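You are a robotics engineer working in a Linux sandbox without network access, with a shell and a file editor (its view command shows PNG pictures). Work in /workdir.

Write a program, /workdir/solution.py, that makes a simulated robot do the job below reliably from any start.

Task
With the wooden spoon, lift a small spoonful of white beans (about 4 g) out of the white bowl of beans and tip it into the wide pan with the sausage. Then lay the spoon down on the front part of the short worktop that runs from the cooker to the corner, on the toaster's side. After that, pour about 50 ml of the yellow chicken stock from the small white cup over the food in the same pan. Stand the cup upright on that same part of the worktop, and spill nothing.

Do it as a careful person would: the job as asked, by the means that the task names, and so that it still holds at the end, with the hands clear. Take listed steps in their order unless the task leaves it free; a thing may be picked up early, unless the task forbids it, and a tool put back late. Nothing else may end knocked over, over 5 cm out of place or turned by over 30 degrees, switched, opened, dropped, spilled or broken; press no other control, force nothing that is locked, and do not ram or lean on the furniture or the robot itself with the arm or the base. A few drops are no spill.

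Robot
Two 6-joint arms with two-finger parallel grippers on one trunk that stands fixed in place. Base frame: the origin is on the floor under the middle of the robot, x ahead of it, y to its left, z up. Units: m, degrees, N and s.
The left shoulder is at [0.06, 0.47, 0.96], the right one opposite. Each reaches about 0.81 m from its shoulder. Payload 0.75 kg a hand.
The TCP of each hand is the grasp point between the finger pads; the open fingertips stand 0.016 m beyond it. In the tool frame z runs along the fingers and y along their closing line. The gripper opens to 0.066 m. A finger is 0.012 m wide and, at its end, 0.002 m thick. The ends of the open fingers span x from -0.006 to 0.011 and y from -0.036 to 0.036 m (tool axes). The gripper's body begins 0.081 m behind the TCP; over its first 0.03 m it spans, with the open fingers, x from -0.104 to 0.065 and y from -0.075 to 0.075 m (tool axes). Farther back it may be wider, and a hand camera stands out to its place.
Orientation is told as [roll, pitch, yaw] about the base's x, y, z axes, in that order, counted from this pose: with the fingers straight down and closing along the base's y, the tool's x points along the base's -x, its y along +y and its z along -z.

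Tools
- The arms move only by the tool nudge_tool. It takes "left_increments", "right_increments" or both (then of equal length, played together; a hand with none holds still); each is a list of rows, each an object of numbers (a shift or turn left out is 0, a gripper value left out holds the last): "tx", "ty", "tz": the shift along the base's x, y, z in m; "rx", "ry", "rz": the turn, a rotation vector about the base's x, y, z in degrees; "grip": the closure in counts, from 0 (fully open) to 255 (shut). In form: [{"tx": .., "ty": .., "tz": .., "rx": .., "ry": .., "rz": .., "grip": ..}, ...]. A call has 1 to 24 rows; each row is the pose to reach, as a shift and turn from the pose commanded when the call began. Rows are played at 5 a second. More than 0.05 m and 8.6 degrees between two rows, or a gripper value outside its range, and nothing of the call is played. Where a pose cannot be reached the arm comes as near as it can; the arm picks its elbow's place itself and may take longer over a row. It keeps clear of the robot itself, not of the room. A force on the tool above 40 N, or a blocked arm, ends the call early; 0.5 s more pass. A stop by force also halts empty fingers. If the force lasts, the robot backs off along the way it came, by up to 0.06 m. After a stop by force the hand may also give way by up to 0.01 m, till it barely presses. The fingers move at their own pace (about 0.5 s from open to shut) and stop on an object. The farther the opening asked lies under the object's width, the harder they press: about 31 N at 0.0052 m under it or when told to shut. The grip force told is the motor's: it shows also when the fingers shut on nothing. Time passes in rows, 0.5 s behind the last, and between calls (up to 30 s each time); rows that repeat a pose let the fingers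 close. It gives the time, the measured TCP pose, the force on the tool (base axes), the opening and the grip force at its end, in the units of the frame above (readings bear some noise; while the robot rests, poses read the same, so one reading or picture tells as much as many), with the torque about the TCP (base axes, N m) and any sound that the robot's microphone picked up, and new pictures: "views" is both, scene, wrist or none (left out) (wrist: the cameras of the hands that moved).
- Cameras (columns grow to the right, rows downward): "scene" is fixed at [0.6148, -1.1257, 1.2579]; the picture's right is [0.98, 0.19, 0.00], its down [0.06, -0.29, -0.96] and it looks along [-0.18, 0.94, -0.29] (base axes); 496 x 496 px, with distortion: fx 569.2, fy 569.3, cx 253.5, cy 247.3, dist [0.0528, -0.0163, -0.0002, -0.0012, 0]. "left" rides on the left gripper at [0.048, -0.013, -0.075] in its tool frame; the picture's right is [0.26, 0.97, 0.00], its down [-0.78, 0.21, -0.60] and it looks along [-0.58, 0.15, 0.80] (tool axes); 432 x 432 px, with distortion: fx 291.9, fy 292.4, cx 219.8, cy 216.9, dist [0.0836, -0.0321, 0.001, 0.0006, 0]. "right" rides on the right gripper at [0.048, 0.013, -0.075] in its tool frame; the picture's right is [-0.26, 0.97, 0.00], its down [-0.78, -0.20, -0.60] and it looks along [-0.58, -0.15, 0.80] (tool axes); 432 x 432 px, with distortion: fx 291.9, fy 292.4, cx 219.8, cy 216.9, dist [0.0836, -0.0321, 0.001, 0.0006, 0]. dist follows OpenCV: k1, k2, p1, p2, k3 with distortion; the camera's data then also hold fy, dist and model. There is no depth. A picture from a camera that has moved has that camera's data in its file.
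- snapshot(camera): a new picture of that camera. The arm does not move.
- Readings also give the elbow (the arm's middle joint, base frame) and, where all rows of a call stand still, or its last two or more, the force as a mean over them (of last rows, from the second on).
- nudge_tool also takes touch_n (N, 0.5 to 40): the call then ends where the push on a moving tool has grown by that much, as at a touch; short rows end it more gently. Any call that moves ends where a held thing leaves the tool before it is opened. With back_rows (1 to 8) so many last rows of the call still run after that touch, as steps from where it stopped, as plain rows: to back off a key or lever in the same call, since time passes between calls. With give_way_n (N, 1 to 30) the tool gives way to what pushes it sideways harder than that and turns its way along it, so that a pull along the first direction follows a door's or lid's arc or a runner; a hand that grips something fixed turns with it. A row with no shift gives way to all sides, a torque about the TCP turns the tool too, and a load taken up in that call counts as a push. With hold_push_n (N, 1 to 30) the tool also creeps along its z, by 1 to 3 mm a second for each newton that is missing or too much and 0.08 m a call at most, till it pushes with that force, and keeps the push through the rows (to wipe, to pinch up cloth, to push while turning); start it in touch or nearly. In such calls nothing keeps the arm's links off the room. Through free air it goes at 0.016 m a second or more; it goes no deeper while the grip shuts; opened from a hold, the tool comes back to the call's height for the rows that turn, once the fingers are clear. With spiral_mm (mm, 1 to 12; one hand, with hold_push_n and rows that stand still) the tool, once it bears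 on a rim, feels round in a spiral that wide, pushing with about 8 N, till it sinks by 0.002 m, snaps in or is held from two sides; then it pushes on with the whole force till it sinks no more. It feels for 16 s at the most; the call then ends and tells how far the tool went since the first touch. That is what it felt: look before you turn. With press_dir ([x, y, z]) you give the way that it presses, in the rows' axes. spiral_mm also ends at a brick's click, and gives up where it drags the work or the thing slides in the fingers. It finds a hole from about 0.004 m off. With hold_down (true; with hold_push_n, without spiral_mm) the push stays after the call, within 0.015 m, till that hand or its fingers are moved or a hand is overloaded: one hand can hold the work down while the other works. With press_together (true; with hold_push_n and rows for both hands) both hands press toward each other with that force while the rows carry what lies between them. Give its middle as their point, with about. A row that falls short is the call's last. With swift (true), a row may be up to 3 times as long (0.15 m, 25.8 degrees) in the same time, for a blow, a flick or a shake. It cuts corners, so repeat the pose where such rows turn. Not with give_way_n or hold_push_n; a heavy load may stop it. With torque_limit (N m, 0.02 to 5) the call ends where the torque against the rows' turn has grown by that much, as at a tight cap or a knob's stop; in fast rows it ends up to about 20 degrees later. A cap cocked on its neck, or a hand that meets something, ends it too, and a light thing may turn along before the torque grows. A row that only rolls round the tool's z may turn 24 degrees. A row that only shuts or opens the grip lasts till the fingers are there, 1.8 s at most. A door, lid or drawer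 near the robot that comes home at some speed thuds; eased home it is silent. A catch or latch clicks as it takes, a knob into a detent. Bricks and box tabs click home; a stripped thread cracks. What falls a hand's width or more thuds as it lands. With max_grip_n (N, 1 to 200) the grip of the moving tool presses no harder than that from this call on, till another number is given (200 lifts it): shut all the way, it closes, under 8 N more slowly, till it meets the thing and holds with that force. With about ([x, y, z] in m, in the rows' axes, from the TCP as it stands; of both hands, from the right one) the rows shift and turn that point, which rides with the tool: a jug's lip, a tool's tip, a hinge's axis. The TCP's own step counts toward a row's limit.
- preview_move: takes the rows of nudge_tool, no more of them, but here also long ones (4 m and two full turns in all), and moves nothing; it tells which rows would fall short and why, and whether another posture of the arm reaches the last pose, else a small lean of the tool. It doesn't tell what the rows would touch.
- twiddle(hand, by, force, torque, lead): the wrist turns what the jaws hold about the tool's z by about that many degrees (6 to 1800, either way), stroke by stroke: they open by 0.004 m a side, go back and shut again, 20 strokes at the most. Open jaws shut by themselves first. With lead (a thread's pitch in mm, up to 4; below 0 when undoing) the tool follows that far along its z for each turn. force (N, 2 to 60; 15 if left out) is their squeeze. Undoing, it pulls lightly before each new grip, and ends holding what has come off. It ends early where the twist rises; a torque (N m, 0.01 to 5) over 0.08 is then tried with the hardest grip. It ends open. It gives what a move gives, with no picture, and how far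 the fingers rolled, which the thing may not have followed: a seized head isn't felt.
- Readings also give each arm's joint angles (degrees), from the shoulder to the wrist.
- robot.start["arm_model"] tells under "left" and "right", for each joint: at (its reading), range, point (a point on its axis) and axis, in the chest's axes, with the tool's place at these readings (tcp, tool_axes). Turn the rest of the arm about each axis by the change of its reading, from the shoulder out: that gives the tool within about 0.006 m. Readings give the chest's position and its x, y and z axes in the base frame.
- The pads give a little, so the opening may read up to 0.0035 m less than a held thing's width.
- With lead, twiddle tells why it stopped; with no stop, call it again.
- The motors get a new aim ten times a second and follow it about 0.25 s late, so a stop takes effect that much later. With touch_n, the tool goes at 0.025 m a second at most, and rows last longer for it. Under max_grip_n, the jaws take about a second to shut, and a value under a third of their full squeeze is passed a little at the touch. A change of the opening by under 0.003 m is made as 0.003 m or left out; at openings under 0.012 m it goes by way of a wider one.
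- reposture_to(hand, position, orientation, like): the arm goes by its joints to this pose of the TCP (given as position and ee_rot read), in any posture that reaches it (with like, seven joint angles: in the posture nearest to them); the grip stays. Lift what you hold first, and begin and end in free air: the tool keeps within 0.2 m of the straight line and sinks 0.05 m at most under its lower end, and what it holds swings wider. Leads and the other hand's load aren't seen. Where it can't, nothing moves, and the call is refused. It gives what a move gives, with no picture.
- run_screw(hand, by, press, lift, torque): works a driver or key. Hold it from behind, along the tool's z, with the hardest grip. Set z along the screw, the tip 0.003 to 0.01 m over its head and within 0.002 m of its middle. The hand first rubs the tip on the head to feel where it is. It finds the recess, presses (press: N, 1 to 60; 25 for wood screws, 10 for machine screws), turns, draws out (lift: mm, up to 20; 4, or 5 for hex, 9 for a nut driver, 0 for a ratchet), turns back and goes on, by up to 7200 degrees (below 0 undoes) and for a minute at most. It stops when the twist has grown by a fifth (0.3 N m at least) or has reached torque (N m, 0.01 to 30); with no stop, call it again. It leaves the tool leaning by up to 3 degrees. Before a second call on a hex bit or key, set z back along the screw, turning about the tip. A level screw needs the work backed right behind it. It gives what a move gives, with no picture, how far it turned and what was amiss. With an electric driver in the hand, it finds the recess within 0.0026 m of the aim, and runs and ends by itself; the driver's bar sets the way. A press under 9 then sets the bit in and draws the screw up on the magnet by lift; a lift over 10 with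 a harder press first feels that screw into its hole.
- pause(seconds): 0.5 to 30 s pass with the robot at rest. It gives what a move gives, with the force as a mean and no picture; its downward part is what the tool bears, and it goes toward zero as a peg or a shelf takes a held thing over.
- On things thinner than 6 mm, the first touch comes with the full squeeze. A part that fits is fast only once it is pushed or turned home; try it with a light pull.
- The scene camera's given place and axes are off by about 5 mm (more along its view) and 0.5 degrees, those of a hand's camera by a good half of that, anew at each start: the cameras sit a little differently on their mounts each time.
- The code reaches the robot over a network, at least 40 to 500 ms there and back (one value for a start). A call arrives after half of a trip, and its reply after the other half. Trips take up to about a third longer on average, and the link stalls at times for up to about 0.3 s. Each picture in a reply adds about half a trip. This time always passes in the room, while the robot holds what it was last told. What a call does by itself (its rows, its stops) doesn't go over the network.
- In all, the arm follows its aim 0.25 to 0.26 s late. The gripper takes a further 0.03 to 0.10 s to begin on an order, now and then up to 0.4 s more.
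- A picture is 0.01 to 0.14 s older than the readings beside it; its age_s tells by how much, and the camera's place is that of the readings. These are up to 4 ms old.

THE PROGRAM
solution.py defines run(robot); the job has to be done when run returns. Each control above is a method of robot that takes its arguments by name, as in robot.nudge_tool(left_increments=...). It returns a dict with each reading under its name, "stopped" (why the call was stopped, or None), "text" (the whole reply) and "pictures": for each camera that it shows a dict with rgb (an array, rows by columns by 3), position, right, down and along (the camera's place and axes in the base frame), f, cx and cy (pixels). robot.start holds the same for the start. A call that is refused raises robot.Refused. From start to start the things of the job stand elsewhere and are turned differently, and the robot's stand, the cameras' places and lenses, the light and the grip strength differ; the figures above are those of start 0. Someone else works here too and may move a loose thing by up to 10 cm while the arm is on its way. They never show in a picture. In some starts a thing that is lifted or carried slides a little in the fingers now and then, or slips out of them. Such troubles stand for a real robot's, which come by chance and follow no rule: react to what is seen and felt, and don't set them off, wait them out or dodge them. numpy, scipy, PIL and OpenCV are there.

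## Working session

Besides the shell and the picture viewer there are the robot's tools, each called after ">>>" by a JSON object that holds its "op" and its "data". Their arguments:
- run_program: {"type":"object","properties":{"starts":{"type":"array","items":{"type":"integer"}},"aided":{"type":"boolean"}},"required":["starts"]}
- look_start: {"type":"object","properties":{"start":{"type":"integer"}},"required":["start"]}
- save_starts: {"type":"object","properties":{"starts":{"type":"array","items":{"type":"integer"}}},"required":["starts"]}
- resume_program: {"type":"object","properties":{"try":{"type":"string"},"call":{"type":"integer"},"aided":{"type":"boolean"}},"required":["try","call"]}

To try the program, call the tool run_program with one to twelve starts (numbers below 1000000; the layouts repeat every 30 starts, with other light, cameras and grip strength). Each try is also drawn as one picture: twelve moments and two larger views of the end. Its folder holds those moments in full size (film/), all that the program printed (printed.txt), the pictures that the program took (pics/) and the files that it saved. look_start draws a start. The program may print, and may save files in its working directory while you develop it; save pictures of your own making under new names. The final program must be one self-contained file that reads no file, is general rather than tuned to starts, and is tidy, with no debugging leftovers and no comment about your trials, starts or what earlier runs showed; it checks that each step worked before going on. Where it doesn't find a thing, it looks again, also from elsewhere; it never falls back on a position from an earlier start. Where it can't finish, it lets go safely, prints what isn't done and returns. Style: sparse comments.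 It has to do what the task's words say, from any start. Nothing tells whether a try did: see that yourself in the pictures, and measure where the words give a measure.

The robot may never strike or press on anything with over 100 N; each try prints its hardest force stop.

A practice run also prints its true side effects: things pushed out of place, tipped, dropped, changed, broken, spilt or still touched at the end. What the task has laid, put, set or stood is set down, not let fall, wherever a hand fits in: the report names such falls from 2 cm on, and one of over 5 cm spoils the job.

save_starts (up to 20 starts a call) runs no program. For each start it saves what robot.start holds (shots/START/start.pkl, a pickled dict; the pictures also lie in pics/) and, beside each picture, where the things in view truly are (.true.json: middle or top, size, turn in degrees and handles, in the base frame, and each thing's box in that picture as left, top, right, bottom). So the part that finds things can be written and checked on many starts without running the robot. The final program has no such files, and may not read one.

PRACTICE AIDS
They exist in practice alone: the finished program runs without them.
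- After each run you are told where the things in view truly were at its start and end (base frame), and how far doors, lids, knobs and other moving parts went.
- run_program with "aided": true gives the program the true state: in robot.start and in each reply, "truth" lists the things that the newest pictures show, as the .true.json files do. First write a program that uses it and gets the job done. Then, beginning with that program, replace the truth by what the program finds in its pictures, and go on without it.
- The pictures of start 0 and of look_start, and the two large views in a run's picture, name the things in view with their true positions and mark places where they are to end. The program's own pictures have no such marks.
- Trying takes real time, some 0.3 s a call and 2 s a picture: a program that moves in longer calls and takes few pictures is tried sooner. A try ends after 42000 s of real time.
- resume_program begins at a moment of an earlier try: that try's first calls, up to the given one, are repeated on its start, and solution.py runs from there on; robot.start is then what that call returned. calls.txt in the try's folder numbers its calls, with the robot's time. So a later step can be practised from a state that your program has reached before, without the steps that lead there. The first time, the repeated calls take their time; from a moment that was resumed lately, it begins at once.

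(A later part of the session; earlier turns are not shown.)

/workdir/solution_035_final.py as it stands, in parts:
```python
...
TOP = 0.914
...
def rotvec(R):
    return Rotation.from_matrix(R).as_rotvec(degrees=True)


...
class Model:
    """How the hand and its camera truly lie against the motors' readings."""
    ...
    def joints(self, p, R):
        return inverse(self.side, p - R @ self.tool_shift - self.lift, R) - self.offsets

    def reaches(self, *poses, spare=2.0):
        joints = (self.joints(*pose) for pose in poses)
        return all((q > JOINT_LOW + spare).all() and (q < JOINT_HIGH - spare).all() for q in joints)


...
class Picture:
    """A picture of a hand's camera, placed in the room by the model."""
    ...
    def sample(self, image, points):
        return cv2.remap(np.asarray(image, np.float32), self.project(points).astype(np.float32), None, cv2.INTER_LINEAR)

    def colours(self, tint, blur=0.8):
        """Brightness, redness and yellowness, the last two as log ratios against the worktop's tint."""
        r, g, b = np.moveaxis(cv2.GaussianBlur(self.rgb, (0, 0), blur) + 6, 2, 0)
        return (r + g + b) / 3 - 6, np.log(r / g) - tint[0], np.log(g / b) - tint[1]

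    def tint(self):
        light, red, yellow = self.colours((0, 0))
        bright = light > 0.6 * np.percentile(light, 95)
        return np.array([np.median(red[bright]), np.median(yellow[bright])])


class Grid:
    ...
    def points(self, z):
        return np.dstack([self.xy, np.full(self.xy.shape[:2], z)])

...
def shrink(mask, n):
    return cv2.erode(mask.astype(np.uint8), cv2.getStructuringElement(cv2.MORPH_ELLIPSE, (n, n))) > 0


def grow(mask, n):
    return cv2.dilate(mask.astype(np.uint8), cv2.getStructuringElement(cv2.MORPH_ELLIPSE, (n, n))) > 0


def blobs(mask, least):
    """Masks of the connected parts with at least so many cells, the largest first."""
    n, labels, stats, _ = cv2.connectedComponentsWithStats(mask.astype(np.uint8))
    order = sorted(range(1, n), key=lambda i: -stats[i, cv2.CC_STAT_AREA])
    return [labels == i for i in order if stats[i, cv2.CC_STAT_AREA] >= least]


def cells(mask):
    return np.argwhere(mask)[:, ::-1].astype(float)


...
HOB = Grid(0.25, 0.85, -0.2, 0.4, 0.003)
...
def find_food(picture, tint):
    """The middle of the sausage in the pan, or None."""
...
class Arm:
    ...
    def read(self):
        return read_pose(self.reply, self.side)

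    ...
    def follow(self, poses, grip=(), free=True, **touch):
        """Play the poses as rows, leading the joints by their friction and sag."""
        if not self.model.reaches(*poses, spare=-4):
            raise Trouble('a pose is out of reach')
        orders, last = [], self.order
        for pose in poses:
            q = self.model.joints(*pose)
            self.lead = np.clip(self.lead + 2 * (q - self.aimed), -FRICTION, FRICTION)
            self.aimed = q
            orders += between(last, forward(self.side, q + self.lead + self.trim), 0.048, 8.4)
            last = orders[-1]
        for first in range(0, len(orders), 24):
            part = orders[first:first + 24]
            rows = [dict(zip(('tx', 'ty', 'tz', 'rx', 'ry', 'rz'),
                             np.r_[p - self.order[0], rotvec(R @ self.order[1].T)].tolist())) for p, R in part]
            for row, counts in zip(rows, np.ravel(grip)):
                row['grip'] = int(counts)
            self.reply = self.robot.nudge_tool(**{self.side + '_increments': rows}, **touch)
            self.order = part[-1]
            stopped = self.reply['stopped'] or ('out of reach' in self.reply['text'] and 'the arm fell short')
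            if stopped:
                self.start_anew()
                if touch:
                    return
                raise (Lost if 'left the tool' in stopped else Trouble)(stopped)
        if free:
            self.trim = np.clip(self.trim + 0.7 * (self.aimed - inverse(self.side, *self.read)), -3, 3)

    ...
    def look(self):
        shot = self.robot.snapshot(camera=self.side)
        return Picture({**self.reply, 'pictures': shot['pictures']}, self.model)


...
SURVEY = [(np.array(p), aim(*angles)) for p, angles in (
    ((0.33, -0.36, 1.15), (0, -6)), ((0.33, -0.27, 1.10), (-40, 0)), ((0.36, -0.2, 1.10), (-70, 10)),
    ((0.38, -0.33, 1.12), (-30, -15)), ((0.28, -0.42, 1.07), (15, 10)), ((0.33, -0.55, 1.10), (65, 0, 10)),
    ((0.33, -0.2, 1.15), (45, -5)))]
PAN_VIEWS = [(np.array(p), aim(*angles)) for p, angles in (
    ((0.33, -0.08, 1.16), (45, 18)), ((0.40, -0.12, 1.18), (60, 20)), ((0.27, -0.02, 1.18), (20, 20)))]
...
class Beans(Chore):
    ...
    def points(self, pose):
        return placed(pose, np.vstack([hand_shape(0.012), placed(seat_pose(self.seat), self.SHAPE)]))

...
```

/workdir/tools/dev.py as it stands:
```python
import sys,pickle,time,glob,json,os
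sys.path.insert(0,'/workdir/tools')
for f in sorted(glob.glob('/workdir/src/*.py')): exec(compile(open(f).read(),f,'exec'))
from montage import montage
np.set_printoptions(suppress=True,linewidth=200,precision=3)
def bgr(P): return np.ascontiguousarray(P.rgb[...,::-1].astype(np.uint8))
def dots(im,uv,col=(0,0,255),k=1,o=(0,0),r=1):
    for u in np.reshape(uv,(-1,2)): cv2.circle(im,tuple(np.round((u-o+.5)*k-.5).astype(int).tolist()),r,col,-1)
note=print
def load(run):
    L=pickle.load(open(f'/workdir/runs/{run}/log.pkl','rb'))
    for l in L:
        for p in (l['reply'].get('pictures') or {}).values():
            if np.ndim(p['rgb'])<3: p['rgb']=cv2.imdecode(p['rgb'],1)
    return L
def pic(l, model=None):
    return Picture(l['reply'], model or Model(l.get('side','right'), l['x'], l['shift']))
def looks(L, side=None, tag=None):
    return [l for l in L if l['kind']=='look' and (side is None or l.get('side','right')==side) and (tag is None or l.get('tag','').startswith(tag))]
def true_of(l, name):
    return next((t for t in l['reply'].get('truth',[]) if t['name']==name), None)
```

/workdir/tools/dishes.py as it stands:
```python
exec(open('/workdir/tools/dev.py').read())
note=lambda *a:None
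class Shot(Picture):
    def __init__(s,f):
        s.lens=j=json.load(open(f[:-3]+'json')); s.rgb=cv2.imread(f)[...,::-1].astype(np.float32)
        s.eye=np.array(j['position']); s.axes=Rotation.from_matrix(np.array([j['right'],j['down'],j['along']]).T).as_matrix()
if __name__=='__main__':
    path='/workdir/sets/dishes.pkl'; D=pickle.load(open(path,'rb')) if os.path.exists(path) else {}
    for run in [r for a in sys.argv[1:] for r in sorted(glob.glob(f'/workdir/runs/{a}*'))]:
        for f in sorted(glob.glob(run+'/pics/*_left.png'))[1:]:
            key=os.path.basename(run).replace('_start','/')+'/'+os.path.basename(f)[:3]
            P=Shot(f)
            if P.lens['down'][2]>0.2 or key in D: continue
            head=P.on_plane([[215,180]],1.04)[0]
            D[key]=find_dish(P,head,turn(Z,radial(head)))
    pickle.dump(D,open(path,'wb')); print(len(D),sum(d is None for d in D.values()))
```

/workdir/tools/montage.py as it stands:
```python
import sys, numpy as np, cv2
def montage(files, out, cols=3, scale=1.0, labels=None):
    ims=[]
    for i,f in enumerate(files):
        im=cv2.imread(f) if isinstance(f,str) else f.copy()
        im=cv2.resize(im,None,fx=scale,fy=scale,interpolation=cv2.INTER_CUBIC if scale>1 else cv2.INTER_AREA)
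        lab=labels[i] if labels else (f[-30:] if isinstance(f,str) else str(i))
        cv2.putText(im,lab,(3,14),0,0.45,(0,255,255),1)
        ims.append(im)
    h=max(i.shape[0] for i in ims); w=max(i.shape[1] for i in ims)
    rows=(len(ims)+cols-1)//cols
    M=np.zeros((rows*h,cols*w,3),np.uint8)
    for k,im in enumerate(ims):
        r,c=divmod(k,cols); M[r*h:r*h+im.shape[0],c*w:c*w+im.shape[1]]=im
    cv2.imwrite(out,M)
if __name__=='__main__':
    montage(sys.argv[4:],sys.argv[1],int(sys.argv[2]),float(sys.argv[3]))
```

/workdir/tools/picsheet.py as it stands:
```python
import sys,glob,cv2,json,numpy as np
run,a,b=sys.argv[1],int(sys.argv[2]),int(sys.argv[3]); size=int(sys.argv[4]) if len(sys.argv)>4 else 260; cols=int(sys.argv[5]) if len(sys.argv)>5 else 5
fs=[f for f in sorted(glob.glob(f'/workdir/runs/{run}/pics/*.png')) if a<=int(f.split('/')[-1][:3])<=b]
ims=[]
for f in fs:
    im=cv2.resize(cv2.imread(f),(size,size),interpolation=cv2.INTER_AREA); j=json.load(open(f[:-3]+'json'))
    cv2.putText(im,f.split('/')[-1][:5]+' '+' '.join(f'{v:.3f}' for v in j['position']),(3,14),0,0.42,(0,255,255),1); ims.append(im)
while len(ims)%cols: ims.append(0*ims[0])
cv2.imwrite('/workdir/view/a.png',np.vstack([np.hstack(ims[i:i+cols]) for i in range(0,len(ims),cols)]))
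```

>>> {"op": "run_program", "data": {"starts": [161,162,163,164,165,166,167,168,169,170,171,172]}}

```text
start 161: the program ran to its end; ended at 509 s after 290 calls; force stops 0; side effects: none; picture: runs/037_start161/film.png
truly, at the start (base frame, m): wooden spoon middle [0.352, -0.352, 0.92], turned 93.0 degrees; bean bowl middle [0.478, -0.44, 0.95], turned -90.0 degrees; saute pan middle [0.339, 0.108, 0.967], turned -178.0 degrees; short worktop top [0.47, -0.39, 0.914], turned -90.0 degrees; small white cup middle [0.453, -0.183, 0.95], turned 115.0 degrees; phone middle [0.375, 0.695, 0.918], turned -72.0 degrees; saucepan middle [0.626, 0.52, 0.992], turned 142.0 degrees
truly, at the end (base frame, m): wooden spoon middle [0.364, -0.278, 0.921], turned 90.0 degrees; bean bowl middle [0.478, -0.44, 0.95], turned -90.0 degrees; saute pan middle [0.339, 0.108, 0.967], turned -178.0 degrees; short worktop top [0.47, -0.39, 0.914], turned -90.0 degrees; small white cup middle [0.474, -0.201, 0.95], turned 100.0 degrees; phone middle [0.375, 0.695, 0.918], turned -72.0 degrees; saucepan middle [0.626, 0.52, 0.992], turned 142.0 degrees
truly, parts that move: toaster cancel button slides from 0 (shut) to 2 (open) mm: -0 at the start, -0 to -0 on the way, -0 at the end; toaster browning dial turns from 0 (shut) to 250 (open) degrees: 100 at the start, 100 to 100 on the way, 100 at the end; gadget drawer slides from 0 (shut) to 380 (open) mm: 0 at the start, 0 to 0 on the way, 0 at the end; toaster lever slides from 0 (shut) to 76 (open) mm: -0 at the start, -0 to -0 on the way, -0 at the end; microwave start button slides from 0 (shut) to 2 (open) mm: -0 at the start, -0 to -0 on the way, -0 at the end; microwave stop button slides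 from 0 (shut) to 2 (open) mm: -0 at the start, -0 to -0 on the way, -0 at the end; microwave time dial turns from 0 (shut) to 240 (open) degrees: 0 at the start, 0 to 0 on the way, 0 at the end; oven dial turns from 0 (shut) to 260 (open) degrees: 0 at the start, 0 to 0 on the way, 0 at the end
4 beans and 55 ml of stock went into the pan.

start 162: the program ran to its end; ended at 818 s after 409 calls; force stops 0; side effects: none; picture: runs/037_start162/film.png
truly, at the start (base frame, m): wooden spoon middle [0.352, -0.352, 0.92], turned 93.0 degrees; bean bowl middle [0.484, -0.482, 0.95], turned 175.0 degrees; saute pan middle [0.404, 0.054, 0.967], turned -154.0 degrees; short worktop top [0.47, -0.39, 0.914], turned -90.0 degrees; small white cup middle [0.503, -0.286, 0.95], turned 58.0 degrees; phone middle [0.375, 0.695, 0.918], turned -72.0 degrees; saucepan middle [0.626, 0.52, 0.992], turned 142.0 degrees; toaster cancel button middle [0.596, -0.468, 0.952], slid to -0.0 (shut 0.0, open 0.002)
truly, at the end (base frame, m): wooden spoon middle [0.357, -0.352, 0.92], turned 91.0 degrees; bean bowl middle [0.484, -0.482, 0.95], turned 175.0 degrees; saute pan middle [0.404, 0.054, 0.967], turned -154.0 degrees; short worktop top [0.47, -0.39, 0.914], turned -90.0 degrees; small white cup middle [0.465, -0.26, 0.95], turned 7.0 degrees; phone middle [0.375, 0.695, 0.918], turned -72.0 degrees; saucepan middle [0.626, 0.52, 0.992], turned 142.0 degrees; toaster cancel button middle [0.596, -0.468, 0.952], slid to -0.0 (shut 0.0, open 0.002)
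truly, parts that move: toaster cancel button slides from 0 (shut) to 2 (open) mm: -0 at the start, -0 to -0 on the way, -0 at the end; toaster browning dial turns from 0 (shut) to 250 (open) degrees: 100 at the start, 100 to 100 on the way, 100 at the end; gadget drawer slides from 0 (shut) to 380 (open) mm: 0 at the start, 0 to 0 on the way, 0 at the end; toaster lever slides from 0 (shut) to 76 (open) mm: -0 at the start, -0 to -0 on the way, -0 at the end; oven dial turns from 0 (shut) to 260 (open) degrees: 0 at the start, 0 to 0 on the way, 0 at the end; rear right ring knob turns from 0 (shut) to 165 (open) degrees: 0 at the start, 0 to 0 on the way, 0 at the end; front right ring knob turns from 0 (shut) to 165 (open) degrees: 0 at the start, 0 to 0 on the way, 0 at the end; oven light button slides from 0 (shut) to 2 (open) mm: -0 at the start, -0 to -0 on the way, -0 at the end
3 beans and 48 ml of stock went into the pan.

start 163: the program ran to its end; ended at 283 s after 157 calls; force stops 0; side effects: none; picture: runs/037_start163/film.png
truly, at the start (base frame, m): wooden spoon middle [0.352, -0.352, 0.92], turned 93.0 degrees; bean bowl middle [0.491, -0.474, 0.95], turned 93.0 degrees; saute pan middle [0.405, 0.054, 0.967], turned -154.0 degrees; short worktop top [0.47, -0.39, 0.914], turned -90.0 degrees; small white cup middle [0.513, -0.301, 0.95], turned -1.0 degrees; phone middle [0.375, 0.695, 0.918], turned -72.0 degrees; toaster cancel button middle [0.595, -0.468, 0.952], slid to -0.0 (shut 0.0, open 0.002); toaster browning dial middle [0.583, -0.527, 0.952], turned to 100.0 degrees (shut 0.0, open 250.0); saucepan middle [0.626, 0.52, 0.992], turned 142.0 degrees; salt pig middle [0.651, -0.249, 0.973], turned -108.0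 degrees
truly, at the end (base frame, m): wooden spoon middle [0.361, -0.353, 0.92], turned 90.0 degrees; bean bowl middle [0.491, -0.474, 0.95], turned 92.0 degrees; saute pan middle [0.405, 0.054, 0.967], turned -154.0 degrees; short worktop top [0.47, -0.39, 0.914], turned -90.0 degrees; small white cup middle [0.47, -0.26, 0.95], turned -42.0 degrees; phone middle [0.375, 0.695, 0.918], turned -72.0 degrees; toaster cancel button middle [0.595, -0.468, 0.952], slid to -0.0 (shut 0.0, open 0.002); toaster browning dial middle [0.583, -0.527, 0.952], turned to 100.0 degrees (shut 0.0, open 250.0); saucepan middle [0.626, 0.52, 0.992], turned 142.0 degrees; salt pig middle [0.651, -0.249, 0.973], turned -108.0 degrees
truly, parts that move: toaster cancel button slides from 0 (shut) to 2 (open) mm: -0 at the start, -0 to -0 on the way, -0 at the end; toaster browning dial turns from 0 (shut) to 250 (open) degrees: 100 at the start, 100 to 100 on the way, 100 at the end; gadget drawer slides from 0 (shut) to 380 (open) mm: 0 at the start, 0 to 0 on the way, 0 at the end; toaster lever slides from 0 (shut) to 76 (open) mm: -0 at the start, -0 to -0 on the way, -0 at the end; rear right ring knob turns from 0 (shut) to 165 (open) degrees: 0 at the start, 0 to 0 on the way, 0 at the end; oven dial turns from 0 (shut) to 260 (open) degrees: 0 at the start, 0 to 0 on the way, 0 at the end; front right ring knob turns from 0 (shut) to 165 (open) degrees: 0 at the start, 0 to 0 on the way, 0 at the end; oven light button slides from 0 (shut) to 2 (open) mm: -0 at the start, -0 to -0 on the way, -0 at the end
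4 beans and 51 ml of stock went into the pan.

start 164: the program ran to its end; ended at 301 s after 175 calls; force stops 0; side effects: none; picture: runs/037_start164/film.png
truly, at the start (base frame, m): wooden spoon middle [0.352, -0.402, 0.92], turned 93.0 degrees; bean bowl middle [0.473, -0.486, 0.95], turned -89.0 degrees; saute pan middle [0.404, 0.004, 0.967], turned -154.0 degrees; small white cup middle [0.497, -0.352, 0.95], turned -60.0 degrees; phone middle [0.375, 0.645, 0.918], turned -72.0 degrees; saucepan middle [0.626, 0.47, 0.992], turned 142.0 degrees
truly, at the end (base frame, m): wooden spoon middle [0.36, -0.357, 0.92], turned 90.0 degrees; bean bowl middle [0.473, -0.486, 0.95], turned -89.0 degrees; saute pan middle [0.404, 0.004, 0.967], turned -154.0 degrees; small white cup middle [0.466, -0.305, 0.95], turned -105.0 degrees; phone middle [0.375, 0.645, 0.918], turned -72.0 degrees; saucepan middle [0.626, 0.47, 0.992], turned 142.0 degrees
truly, parts that move: toaster cancel button slides from 0 (shut) to 2 (open) mm: -0 at the start, -0 to -0 on the way, -0 at the end; toaster browning dial turns from 0 (shut) to 250 (open) degrees: 100 at the start, 100 to 100 on the way, 100 at the end; gadget drawer slides from 0 (shut) to 380 (open) mm: 0 at the start, 0 to 0 on the way, 0 at the end; toaster lever slides from 0 (shut) to 76 (open) mm: -0 at the start, -0 to -0 on the way, -0 at the end; oven dial turns from 0 (shut) to 260 (open) degrees: 0 at the start, 0 to 0 on the way, 0 at the end; rear right ring knob turns from 0 (shut) to 165 (open) degrees: 0 at the start, 0 to 0 on the way, 0 at the end; front right ring knob turns from 0 (shut) to 165 (open) degrees: 0 at the start, 0 to 0 on the way, 0 at the end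; oven light button slides from 0 (shut) to 2 (open) mm: -0 at the start, -0 to -0 on the way, -0 at the end
4 beans and 51 ml of stock went into the pan.

start 165: the program ran to its end; ended at 867 s after 445 calls; force stops 0; side effects: none; picture: runs/037_start165/film.png
truly, at the start (base frame, m): wooden spoon middle [0.35, -0.377, 0.92], turned -86.0 degrees; bean bowl middle [0.49, -0.455, 0.95], turned 90.0 degrees; saute pan middle [0.479, 0.027, 0.967], turned -176.0 degrees; short worktop top [0.47, -0.39, 0.914], turned -90.0 degrees; small white cup middle [0.463, -0.288, 0.95], turned -135.0 degrees; phone middle [0.375, 0.695, 0.918], turned -72.0 degrees; salt pig middle [0.651, -0.249, 0.973], turned -108.0 degrees; saucepan middle [0.626, 0.52, 0.992], turned 142.0 degrees; toaster browning dial middle [0.583, -0.527, 0.952], turned to 100.0 degrees (shut 0.0, open 250.0)
truly, at the end (base frame, m): wooden spoon middle [0.36, -0.484, 0.92], turned 90.0 degrees; bean bowl middle [0.49, -0.456, 0.95], turned 89.0 degrees; saute pan middle [0.479, 0.027, 0.967], turned -176.0 degrees; short worktop top [0.47, -0.39, 0.914], turned -90.0 degrees; small white cup middle [0.469, -0.257, 0.95], turned -127.0 degrees; phone middle [0.375, 0.695, 0.918], turned -72.0 degrees; salt pig middle [0.651, -0.249, 0.973], turned -108.0 degrees; saucepan middle [0.626, 0.52, 0.992], turned 142.0 degrees; toaster browning dial middle [0.583, -0.527, 0.952], turned to 100.0 degrees (shut 0.0, open 250.0)
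truly, parts that move: toaster browning dial turns from 0 (shut) to 250 (open) degrees: 100 at the start, 100 to 100 on the way, 100 at the end; gadget drawer slides from 0 (shut) to 380 (open) mm: 0 at the start, 0 to 0 on the way, 0 at the end; toaster lever slides from 0 (shut) to 76 (open) mm: -0 at the start, -0 to -0 on the way, -0 at the end; toaster cancel button slides from 0 (shut) to 2 (open) mm: -0 at the start, -0 to -0 on the way, -0 at the end; oven dial turns from 0 (shut) to 260 (open) degrees: 0 at the start, 0 to 0 on the way, 0 at the end; rear right ring knob turns from 0 (shut) to 165 (open) degrees: 0 at the start, 0 to 0 on the way, 0 at the end; front right ring knob turns from 0 (shut) to 165 (open) degrees: 0 at the start, 0 to 0 on the way, 0 at the end; oven light button slides from 0 (shut) to 2 (open) mm: -0 at the start, -0 to -0 on the way, -0 at the end
4 beans and 50 ml of stock went into the pan.

start 166: the program ran to its end; ended at 265 s after 163 calls; force stops 0; side effects: none; picture: runs/037_start166/film.png
truly, at the start (base frame, m): wooden spoon middle [0.402, -0.352, 0.92], turned 93.0 degrees; bean bowl middle [0.544, -0.417, 0.95], turned -88.0 degrees; saute pan middle [0.454, 0.054, 0.967], turned -154.0 degrees; small white cup middle [0.559, -0.294, 0.95], turned 2.0 degrees; phone middle [0.425, 0.695, 0.918], turned -72.0 degrees
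truly, at the end (base frame, m): wooden spoon middle [0.407, -0.519, 0.92], turned 89.0 degrees; bean bowl middle [0.544, -0.417, 0.95], turned -88.0 degrees; saute pan middle [0.454, 0.054, 0.967], turned -154.0 degrees; short worktop top [0.52, -0.39, 0.914], turned -90.0 degrees; small white cup middle [0.515, -0.258, 0.95], turned 14.0 degrees; phone middle [0.425, 0.695, 0.918], turned -72.0 degrees
truly, parts that move: toaster cancel button slides from 0 (shut) to 2 (open) mm: -0 at the start, -0 to -0 on the way, -0 at the end; toaster browning dial turns from 0 (shut) to 250 (open) degrees: 100 at the start, 100 to 100 on the way, 100 at the end; gadget drawer slides from 0 (shut) to 380 (open) mm: 0 at the start, 0 to 0 on the way, 0 at the end; toaster lever slides from 0 (shut) to 76 (open) mm: -0 at the start, -0 to -0 on the way, -0 at the end; rear right ring knob turns from 0 (shut) to 165 (open) degrees: 0 at the start, 0 to 0 on the way, 0 at the end; oven dial turns from 0 (shut) to 260 (open) degrees: 0 at the start, 0 to 0 on the way, 0 at the end; front right ring knob turns from 0 (shut) to 165 (open) degrees: 0 at the start, 0 to 0 on the way, 0 at the end
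4 beans and 49 ml of stock went into the pan.

start 167: the program ran to its end; ended at 1093 s after 600 calls; force stops 0; side effects: none; picture: runs/037_start167/film.png
truly, at the start (base frame, m): wooden spoon middle [0.352, -0.352, 0.92], turned 93.0 degrees; bean bowl middle [0.478, -0.44, 0.95], turned -90.0 degrees; saute pan middle [0.53, 0.107, 0.967], turned 0.0 degrees; short worktop top [0.47, -0.39, 0.914], turned -90.0 degrees; small white cup middle [0.518, -0.324, 0.95], turned 169.0 degrees; phone middle [0.375, 0.695, 0.918], turned -72.0 degrees; toaster cancel button middle [0.595, -0.468, 0.952], slid to -0.0 (shut 0.0, open 0.002); salt pig middle [0.651, -0.249, 0.973], turned -108.0 degrees; saucepan middle [0.626, 0.52, 0.992], turned 142.0 degrees; toaster browning dial middle [0.583, -0.527, 0.952], turned to 100.0 degrees (shut 0.0, open 250.0)
truly, at the end (base frame, m): wooden spoon middle [0.363, -0.487, 0.92], turned 90.0 degrees; bean bowl middle [0.48, -0.443, 0.95], turned -97.0 degrees; saute pan middle [0.53, 0.107, 0.967], turned 0.0 degrees; short worktop top [0.47, -0.39, 0.914], turned -90.0 degrees; small white cup middle [0.469, -0.259, 0.95], turned -154.0 degrees; phone middle [0.375, 0.695, 0.918], turned -72.0 degrees; toaster cancel button middle [0.595, -0.468, 0.952], slid to -0.0 (shut 0.0, open 0.002); salt pig middle [0.651, -0.249, 0.973], turned -108.0 degrees; saucepan middle [0.626, 0.52, 0.992], turned 142.0 degrees; toaster browning dial middle [0.583, -0.527, 0.952], turned to 100.0 degrees (shut 0.0, open 250.0)
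truly, parts that move: toaster cancel button slides from 0 (shut) to 2 (open) mm: -0 at the start, -0 to -0 on the way, -0 at the end; toaster browning dial turns from 0 (shut) to 250 (open) degrees: 100 at the start, 100 to 100 on the way, 100 at the end; gadget drawer slides from 0 (shut) to 380 (open) mm: 0 at the start, 0 to 0 on the way, 0 at the end; toaster lever slides from 0 (shut) to 76 (open) mm: -0 at the start, -0 to -0 on the way, -0 at the end; oven dial turns from 0 (shut) to 260 (open) degrees: 0 at the start, 0 to 0 on the way, 0 at the end; rear right ring knob turns from 0 (shut) to 165 (open) degrees: 0 at the start, 0 to 0 on the way, 0 at the end; front right ring knob turns from 0 (shut) to 165 (open) degrees: 0 at the start, 0 to 0 on the way, 0 at the end; oven door turns from 0 (shut) to 88 (open) degrees: 0 at the start, 0 to 0 on the way, 0 at the end
3 beans and 51 ml of stock went into the pan.

start 168: the program ran to its end; ended at 517 s after 258 calls; force stops 0; side effects: none; picture: runs/037_start168/film.png
truly, at the start (base frame, m): wooden spoon middle [0.345, -0.419, 0.92], turned 94.0 degrees; bean bowl middle [0.479, -0.433, 0.95], turned -91.0 degrees; saute pan middle [0.405, 0.054, 0.967], turned -154.0 degrees; small white cup middle [0.458, -0.288, 0.95], turned -72.0 degrees; phone middle [0.375, 0.695, 0.918], turned -72.0 degrees; toaster cancel button middle [0.595, -0.468, 0.952], slid to -0.0 (shut 0.0, open 0.002); saucepan middle [0.626, 0.52, 0.992], turned 142.0 degrees; toaster browning dial middle [0.583, -0.527, 0.952], turned to 100.0 degrees (shut 0.0, open 250.0)
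truly, at the end (base frame, m): wooden spoon middle [0.36, -0.489, 0.92], turned 90.0 degrees; bean bowl middle [0.479, -0.433, 0.95], turned -91.0 degrees; saute pan middle [0.405, 0.054, 0.967], turned -154.0 degrees; short worktop top [0.47, -0.39, 0.914], turned -90.0 degrees; small white cup middle [0.464, -0.259, 0.95], turned -74.0 degrees; phone middle [0.375, 0.695, 0.918], turned -72.0 degrees; toaster cancel button middle [0.595, -0.468, 0.952], slid to -0.0 (shut 0.0, open 0.002); saucepan middle [0.626, 0.52, 0.992], turned 142.0 degrees; toaster browning dial middle [0.583, -0.527, 0.952], turned to 100.0 degrees (shut 0.0, open 250.0)
truly, parts that move: toaster cancel button slides from 0 (shut) to 2 (open) mm: -0 at the start, -0 to -0 on the way, -0 at the end; toaster browning dial turns from 0 (shut) to 250 (open) degrees: 100 at the start, 100 to 100 on the way, 100 at the end; gadget drawer slides from 0 (shut) to 380 (open) mm: 0 at the start, 0 to 0 on the way, 0 at the end; toaster lever slides from 0 (shut) to 76 (open) mm: -0 at the start, -0 to -0 on the way, -0 at the end; oven dial turns from 0 (shut) to 260 (open) degrees: 0 at the start, 0 to 0 on the way, 0 at the end; rear right ring knob turns from 0 (shut) to 165 (open) degrees: 0 at the start, 0 to 0 on the way, 0 at the end; front right ring knob turns from 0 (shut) to 165 (open) degrees: 0 at the start, 0 to 0 on the way, 0 at the end; oven light button slides from 0 (shut) to 2 (open) mm: -0 at the start, -0 to -0 on the way, -0 at the end
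4 beans and 52 ml of stock went into the pan.

start 169: the program ran to its end; ended at 712 s after 359 calls; force stops 0; side effects: none; picture: runs/037_start169/film.png
truly, at the start (base frame, m): wooden spoon middle [0.402, -0.352, 0.92], turned 93.0 degrees; bean bowl middle [0.531, -0.427, 0.95], turned 93.0 degrees; saute pan middle [0.418, 0.098, 0.967], turned 179.0 degrees; small white cup middle [0.526, -0.293, 0.95], turned -100.0 degrees; phone middle [0.425, 0.695, 0.918], turned -72.0 degrees
truly, at the end (base frame, m): wooden spoon middle [0.401, -0.549, 0.92], turned 89.0 degrees; bean bowl middle [0.532, -0.429, 0.95], turned 89.0 degrees; saute pan middle [0.418, 0.098, 0.967], turned 179.0 degrees; small white cup middle [0.51, -0.257, 0.95], turned -90.0 degrees; phone middle [0.425, 0.695, 0.918], turned -72.0 degrees
truly, parts that move: toaster cancel button slides from 0 (shut) to 2 (open) mm: -0 at the start, -0 to -0 on the way, -0 at the end; toaster browning dial turns from 0 (shut) to 250 (open) degrees: 100 at the start, 100 to 100 on the way, 100 at the end; gadget drawer slides from 0 (shut) to 380 (open) mm: 0 at the start, 0 to 0 on the way, 0 at the end; toaster lever slides from 0 (shut) to 76 (open) mm: -0 at the start, -0 to -0 on the way, -0 at the end; oven dial turns from 0 (shut) to 260 (open) degrees: 0 at the start, 0 to 0 on the way, 0 at the end; rear right ring knob turns from 0 (shut) to 165 (open) degrees: 0 at the start, 0 to 0 on the way, 0 at the end; front right ring knob turns from 0 (shut) to 165 (open) degrees: 0 at the start, 0 to 0 on the way, 0 at the end
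4 beans and 52 ml of stock went into the pan.

start 170: the program ran to its end; ended at 367 s after 191 calls; force stops 0; side effects: none; picture: runs/037_start170/film.png
truly, at the start (base frame, m): wooden spoon middle [0.402, -0.352, 0.92], turned 93.0 degrees; bean bowl middle [0.532, -0.484, 0.95], turned 84.0 degrees; saute pan middle [0.587, 0.048, 0.967], turned -1.0 degrees; short worktop top [0.52, -0.39, 0.914], turned -90.0 degrees; small white cup middle [0.506, -0.285, 0.95], turned -85.0 degrees; phone middle [0.425, 0.695, 0.918], turned -72.0 degrees; hob light button middle [0.599, 0.525, 1.49], slid to -0.0 (shut 0.0, open 0.002)
truly, at the end (base frame, m): wooden spoon middle [0.407, -0.354, 0.92], turned 90.0 degrees; bean bowl middle [0.532, -0.484, 0.95], turned 84.0 degrees; saute pan middle [0.587, 0.048, 0.967], turned -1.0 degrees; short worktop top [0.52, -0.39, 0.914], turned -90.0 degrees; small white cup middle [0.536, -0.257, 0.95], turned -17.0 degrees; hob light button middle [0.599, 0.525, 1.49], slid to -0.0 (shut 0.0, open 0.002)
truly, parts that move: hob light button slides from 0 (shut) to 2 (open) mm: -0 at the start, -0 to -0 on the way, -0 at the end; toaster cancel button slides from 0 (shut) to 2 (open) mm: -0 at the start, -0 to -0 on the way, -0 at the end; toaster browning dial turns from 0 (shut) to 250 (open) degrees: 100 at the start, 100 to 100 on the way, 100 at the end; gadget drawer slides from 0 (shut) to 380 (open) mm: 0 at the start, 0 to 0 on the way, 0 at the end; toaster lever slides from 0 (shut) to 76 (open) mm: -0 at the start, -0 to -0 on the way, -0 at the end; microwave time dial turns from 0 (shut) to 240 (open) degrees: 0 at the start, 0 to 0 on the way, 0 at the end; rear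 right ring knob turns from 0 (shut) to 165 (open) degrees: 0 at the start, 0 to 0 on the way, 0 at the end; front right ring knob turns from 0 (shut) to 165 (open) degrees: 0 at the start, 0 to 0 on the way, 0 at the end
4 beans and 49 ml of stock went into the pan.

start 171: the program ran to its end; ended at 260 s after 146 calls; force stops 0; side effects: none; picture: runs/037_start171/film.png
truly, at the start (base frame, m): wooden spoon middle [0.352, -0.352, 0.92], turned 93.0 degrees; bean bowl middle [0.478, -0.44, 0.95], turned -90.0 degrees; saute pan middle [0.492, 0.05, 0.967], turned 0.0 degrees; short worktop top [0.47, -0.39, 0.914], turned -90.0 degrees; small white cup middle [0.474, -0.314, 0.95], turned -51.0 degrees; phone middle [0.375, 0.695, 0.918], turned -72.0 degrees; toaster cancel button middle [0.595, -0.468, 0.952], slid to -0.0 (shut 0.0, open 0.002); saucepan middle [0.626, 0.52, 0.992], turned 142.0 degrees; salt pig middle [0.651, -0.249, 0.973], turned -108.0 degrees; toaster browning dial middle [0.583, -0.527, 0.952], turned to 100.0 degrees (shut 0.0, open 250.0)
truly, at the end (base frame, m): wooden spoon middle [0.358, -0.489, 0.92], turned 89.0 degrees; bean bowl middle [0.478, -0.44, 0.95], turned -90.0 degrees; saute pan middle [0.492, 0.05, 0.967], turned 0.0 degrees; short worktop top [0.47, -0.39, 0.914], turned -90.0 degrees; small white cup middle [0.47, -0.259, 0.95], turned 28.0 degrees; phone middle [0.375, 0.695, 0.918], turned -72.0 degrees; toaster cancel button middle [0.595, -0.468, 0.952], slid to -0.0 (shut 0.0, open 0.002); saucepan middle [0.626, 0.52, 0.992], turned 142.0 degrees; salt pig middle [0.651, -0.249, 0.973], turned -108.0 degrees; toaster browning dial middle [0.583, -0.527, 0.952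], turned to 100.0 degrees (shut 0.0, open 250.0)
truly, parts that move: toaster cancel button slides from 0 (shut) to 2 (open) mm: -0 at the start, -0 to -0 on the way, -0 at the end; toaster browning dial turns from 0 (shut) to 250 (open) degrees: 100 at the start, 100 to 100 on the way, 100 at the end; gadget drawer slides from 0 (shut) to 380 (open) mm: 0 at the start, 0 to 0 on the way, 0 at the end; toaster lever slides from 0 (shut) to 76 (open) mm: -0 at the start, -0 to -0 on the way, -0 at the end; microwave start button slides from 0 (shut) to 2 (open) mm: -0 at the start, -0 to -0 on the way, -0 at the end; microwave stop button slides from 0 (shut) to 2 (open) mm: -0 at the start, -0 to -0 on the way, -0 at the end; microwave time dial turns from 0 (shut) to 240 (open) degrees: 0 at the start, 0 to 0 on the way, 0 at the end; oven door turns from 0 (shut) to 88 (open) degrees: 0 at the start, 0 to 0 on the way, 0 at the end
4 beans and 53 ml of stock went into the pan.

start 172: the program ran to its end; ended at 261 s after 142 calls; force stops 0; side effects: none; picture: runs/037_start172/film.png
truly, at the start (base frame, m): wooden spoon middle [0.395, -0.295, 0.92], turned -98.0 degrees; bean bowl middle [0.528, -0.44, 0.95], turned -90.0 degrees; saute pan middle [0.372, 0.056, 0.967], turned 178.0 degrees; short worktop top [0.52, -0.39, 0.914], turned -90.0 degrees; small white cup middle [0.586, -0.278, 0.95], turned 35.0 degrees; phone middle [0.425, 0.695, 0.918], turned -72.0 degrees
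truly, at the end (base frame, m): wooden spoon middle [0.412, -0.313, 0.92], turned 91.0 degrees; bean bowl middle [0.528, -0.441, 0.95], turned -91.0 degrees; saute pan middle [0.372, 0.056, 0.967], turned 178.0 degrees; short worktop top [0.52, -0.39, 0.914], turned -90.0 degrees; small white cup middle [0.586, -0.278, 0.95], turned 35.0 degrees; phone middle [0.425, 0.695, 0.918], turned -72.0 degrees; toaster cancel button middle [0.645, -0.468, 0.952], slid to -0.0 (shut 0.0, open 0.002)
truly, parts that move: toaster cancel button slides from 0 (shut) to 2 (open) mm: -0 at the start, -0 to -0 on the way, -0 at the end; toaster browning dial turns from 0 (shut) to 250 (open) degrees: 100 at the start, 100 to 100 on the way, 100 at the end; gadget drawer slides from 0 (shut) to 380 (open) mm: 0 at the start, 0 to 0 on the way, 0 at the end; toaster lever slides from 0 (shut) to 76 (open) mm: -0 at the start, -0 to -0 on the way, -0 at the end; rear right ring knob turns from 0 (shut) to 165 (open) degrees: 0 at the start, 0 to 0 on the way, 0 at the end; front right ring knob turns from 0 (shut) to 165 (open) degrees: 0 at the start, 0 to 0 on the way, 0 at the end; oven dial turns from 0 (shut) to 260 (open) degrees: 0 at the start, 0 to 0 on the way, 0 at the end
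Not done: pour the stock, stand the cup on the worktop (a pose is out of reach).
```

```bash
cd /workdir && tail -62 runs/037_start172/calls.txt | tr '\n' ';' | sed 's/nudge_tool/N/g; s/snapshot/S/g'; echo; ls runs/037_start172/pics | grep png | tail -32 | tr '\n' ' '; python3 tools/picsheet.py 037_start172 95 135
```

```text
81 141.5 s N;82 141.8 s S;83 147.6 s N;84 149.0 s N;85 149.2 s S;86 155.2 s N;87 156.4 s N;88 156.7 s S;89 160.0 s N;90 164.8 s N;91 168.3 s N;92 169.7 s N;93 172.4 s N;94 172.7 s S;95 173.8 s N;96 174.8 s N;97 180.3 s N;98 181.8 s N;99 182.0 s S;100 185.2 s N;101 187.4 s N;102 189.9 s N;103 190.2 s S;104 196.0 s N;105 197.3 s N;106 197.6 s S;107 202.7 s N;108 203.0 s S;109 208.8 s N;110 209.9 s N;111 214.0 s N;112 218.9 s N;113 220.2 s N;114 220.5 s S;115 221.1 s S;116 226.3 s N;117 227.8 s N;118 228.1 s S;119 229.5 s N;120 230.9 s N;121 234.1 s N;122 236.0 s N;123 237.4 s N;124 237.6 s S;125 240.8 s N;126 241.0 s S;127 242.1 s N;128 243.1 s N;129 243.4 s S;130 244.5 s N;131 245.5 s N;132 245.7 s S;133 246.8 s N;134 247.8 s N;135 248.1 s S;136 249.2 s N;137 250.2 s N;138 250.4 s S;139 251.6 s N;140 253.7 s N;141 259.5 s N;142 260.4 s N;
029_right.png 033_right.png 035_right.png 038_right.png 041_right.png 043_right.png 049_right.png 055_right.png 057_right.png 071_right.png 075_right.png 081_right.png 086_right.png 092_left.png 096_right.png 102_right.png 106_left.png 110_right.png 117_right.png 123_right.png 128_right.png 132_left.png 134_left.png 142_left.png 143_right.png 146_right.png 153_right.png 155_right.png 158_right.png 161_right.png 165_right.png 168_right.png 
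```

View /workdir/view/a.png

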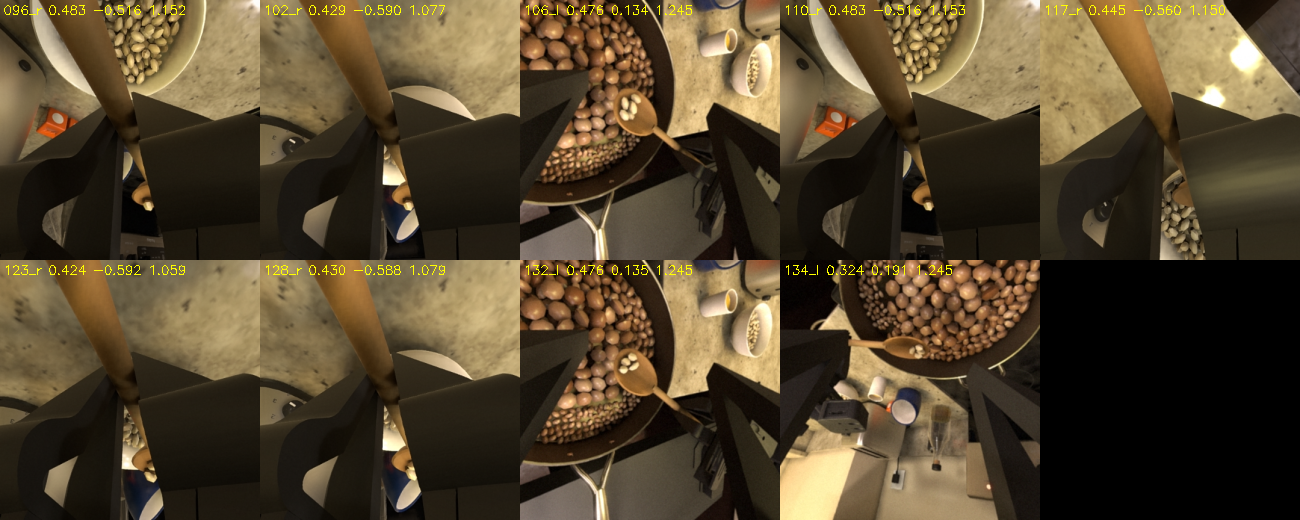

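```bash
cd /workdir && python3 tools/picsheet.py 037_start172 142 170 300 4; for n in 134_left 142_left 155_right; do cat runs/037_start172/pics/$n.json | cut -c1-170; echo; done; ls runs/037_start172/pics | grep png | head -16 | tr '\n' ' '
```

```text
{"position": [0.3237, 0.1908, 1.245], "right": [0.6913, 0.7166, -0.0933], "down": [0.4184, -0.2917, 0.8601], "along": [0.5891, -0.6336, -0.5015], "f": 291.9, "cx": 219.8,

{"position": [0.4733, 0.1369, 1.2502], "right": [-0.0481, -0.8186, 0.5724], "down": [-0.9827, 0.1416, 0.12], "along": [-0.1793, -0.5567, -0.8111], "f": 291.9, "cx": 219.8

{"position": [0.2605, -0.1119, 1.2145], "right": [-0.4537, 0.8764, 0.1616], "down": [0.5932, 0.1616, 0.7887], "along": [0.665, 0.4537, -0.5932], "f": 291.9, "cx": 219.8, 

000_left.png 000_right.png 000_scene.png 002_right.png 004_right.png 007_right.png 009_right.png 012_right.png 014_right.png 017_right.png 020_right.png 022_left.png 025_right.png 027_right.png 029_right.png 033_right.png 
```

View /workdir/view/a.png

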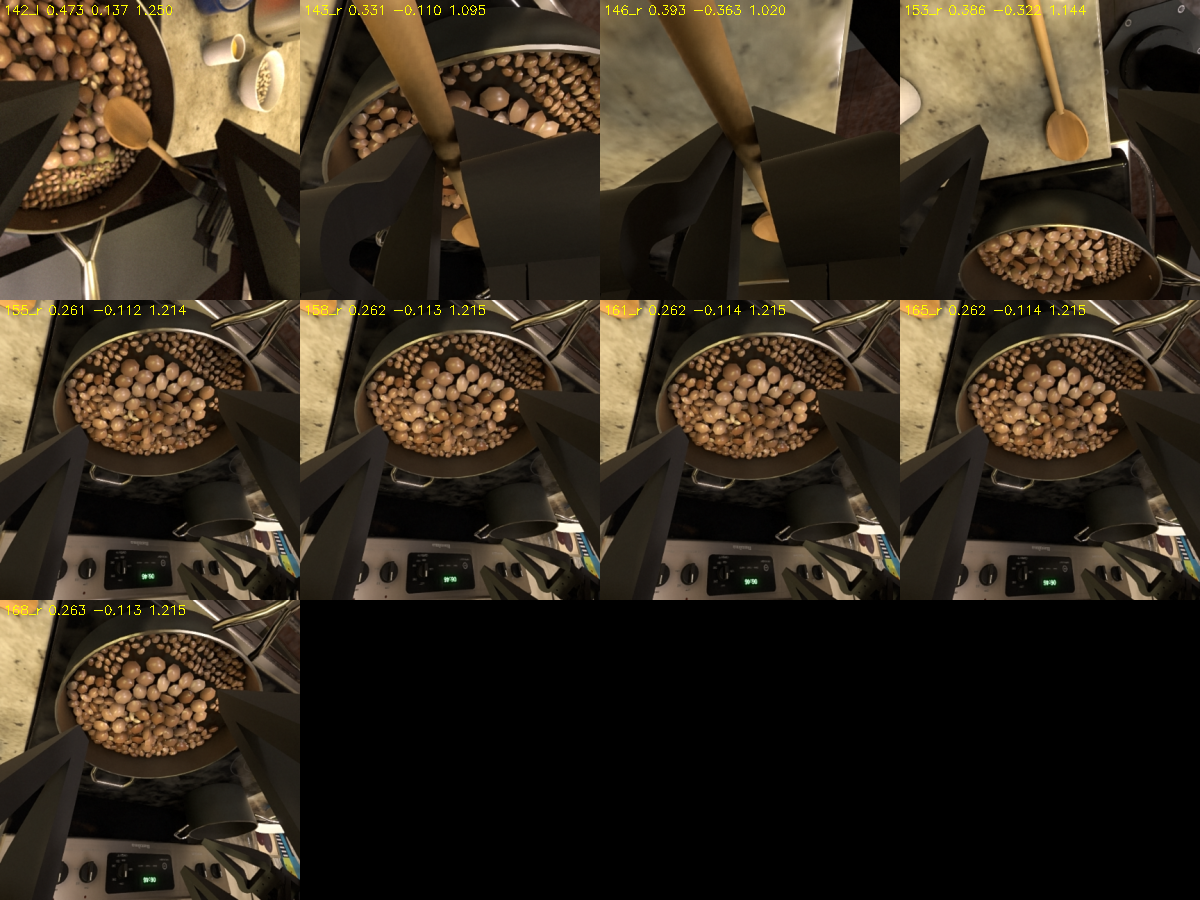

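```bash
cd /workdir && cat > /tmp/p1.py <<'EOF'
__name__='x'
exec(open('/workdir/tools/dishes.py').read())
m=Model('right')
for pose in PAN_VIEWS+SURVEY: print(m.joints(*pose), m.reaches(pose))
run='/workdir/runs/037_start172/pics/'
t=Shot(run+'000_right.png').tint(); print(t); ims=[]
for n in ('020','155','168'):
    P=Shot(run+n+'_right.png'); print(n,find_food(P,t))
    light, red, yellow = P.colours(t, 1.0)
    meat = (light > 45) & (red > 0.13) & (red < 0.55) & (yellow < 0.2)
    mask = P.sample(meat, HOB.points(TOP + 0.03)) > 0.5
    b=blobs(shrink(grow(mask, 9), 13), 100); print([(int(x.sum()),cv2.minEnclosingCircle(cells(x).astype(np.float32))[1]*HOB.step) for x in b])
    im=bgr(P); im[meat]=(0,255,0); ims+=[im,cv2.resize(np.dstack([mask*255,b[0]*255,mask*255]).astype(np.uint8),(432,432))]
montage(ims[:4],'/workdir/view/a.png',4,0.75)
EOF
python3 /tmp/p1.py
```

```text
[56.836 15.38  51.685 -3.65  95.283 10.936] True
[ 43.556  20.419  40.074   5.646 100.215 -14.497] False
[ 71.141  36.548  11.31  -17.577 118.125  40.896] False
[ 20.713  -7.004  80.77    2.283 111.833  21.458] True
[36.529 -4.13  87.142  0.    96.988 76.529] True
[ 46.407  12.465  66.578  -9.277 105.249 114.298] True
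[ 17.37    5.485  72.913  11.807 111.467  50.753] True
[ 12.405 -32.057 118.062   0.453  84.005  -2.603] True
[-17.435  -8.001  91.96    1.362 105.951 -82.174] True
[ 45.     11.623  57.375  -0.    116.002   0.   ] True
[0.13  0.342]
020 [0.447 0.036 0.944]
[(5616, 0.1569979019165039)]
155 [0.441 0.037 0.944]
[(5729, 0.15988047409057618)]
168 None
[(5826, 0.16321794891357422)]
```

View /workdir/view/a.png

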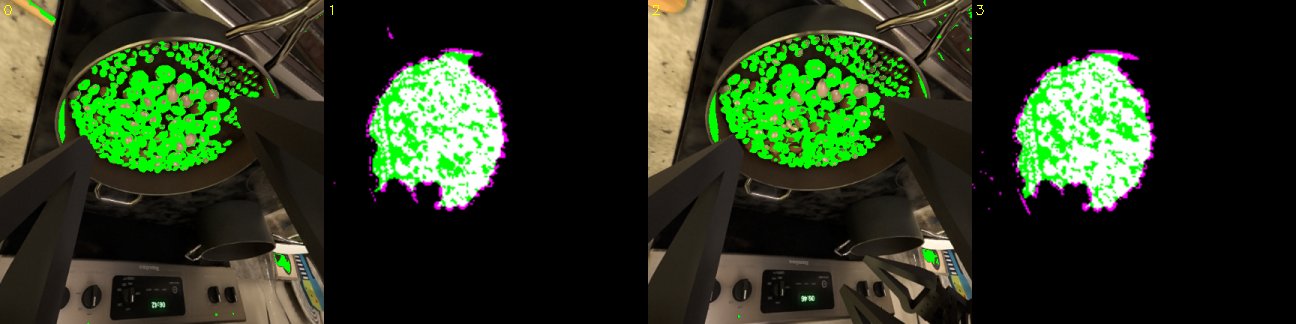

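```bash
cd /workdir && cat > /tmp/m.py <<'EOF'
exec(open('/workdir/tools/dev.py').read())
np.set_printoptions(precision=4)
for s in (0,1,2,3,31,32):
    r=pickle.load(open(f'/workdir/shots/{s}/start.pkl','rb')); P=Picture(r,Model('right')); print(P.mount[0],rotvec(P.mount[1]),P.lens['f'])
EOF
python3 /tmp/m.py; cat tools/layouts.py | head -20
```

```text
[ 0.0499  0.0129 -0.0726] [-25.7024 -33.3851 100.6577] 291.9
[ 0.051   0.0127 -0.0723] [-25.6732 -33.2922 100.8441] 291.9
[ 0.0498  0.0125 -0.0728] [-25.7432 -33.2427 100.8165] 291.9
[ 0.05    0.0126 -0.0725] [-25.7162 -33.5119 100.7886] 291.9
[ 0.05    0.0125 -0.0727] [-25.61   -33.3912 100.8107] 291.9
[ 0.0496  0.0127 -0.0726] [-25.7436 -33.2758 100.8658] 291.9
import json,glob,numpy as np
def things(s):
    T={}
    for f in glob.glob(f'/workdir/shots/{s}/pics/*.true.json'):
        d=json.load(open(f))
        for t in (d['things'] if isinstance(d,dict) and 'things' in d else d): T[t['name']]=t
    return T
def pan_centre(t):
    a=np.radians(t['yaw']); return np.array(t['centre'][:2])-np.array([np.cos(a),np.sin(a)])*(0.31-0.1585)
if __name__=='__main__':
  for s in range(30):
    T=things(s); g=lambda n:T[n]['centre'][:2] if n in T else None
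    p=T['saute pan']
    print(s,'top',T.get('short worktop',{}).get('top',[0,0])[:2],'cup',g('small white cup'),'bowl',g('bean bowl'),'spoon',g('wooden spoon'),'pan',pan_centre(p).round(3),p['yaw'])
```

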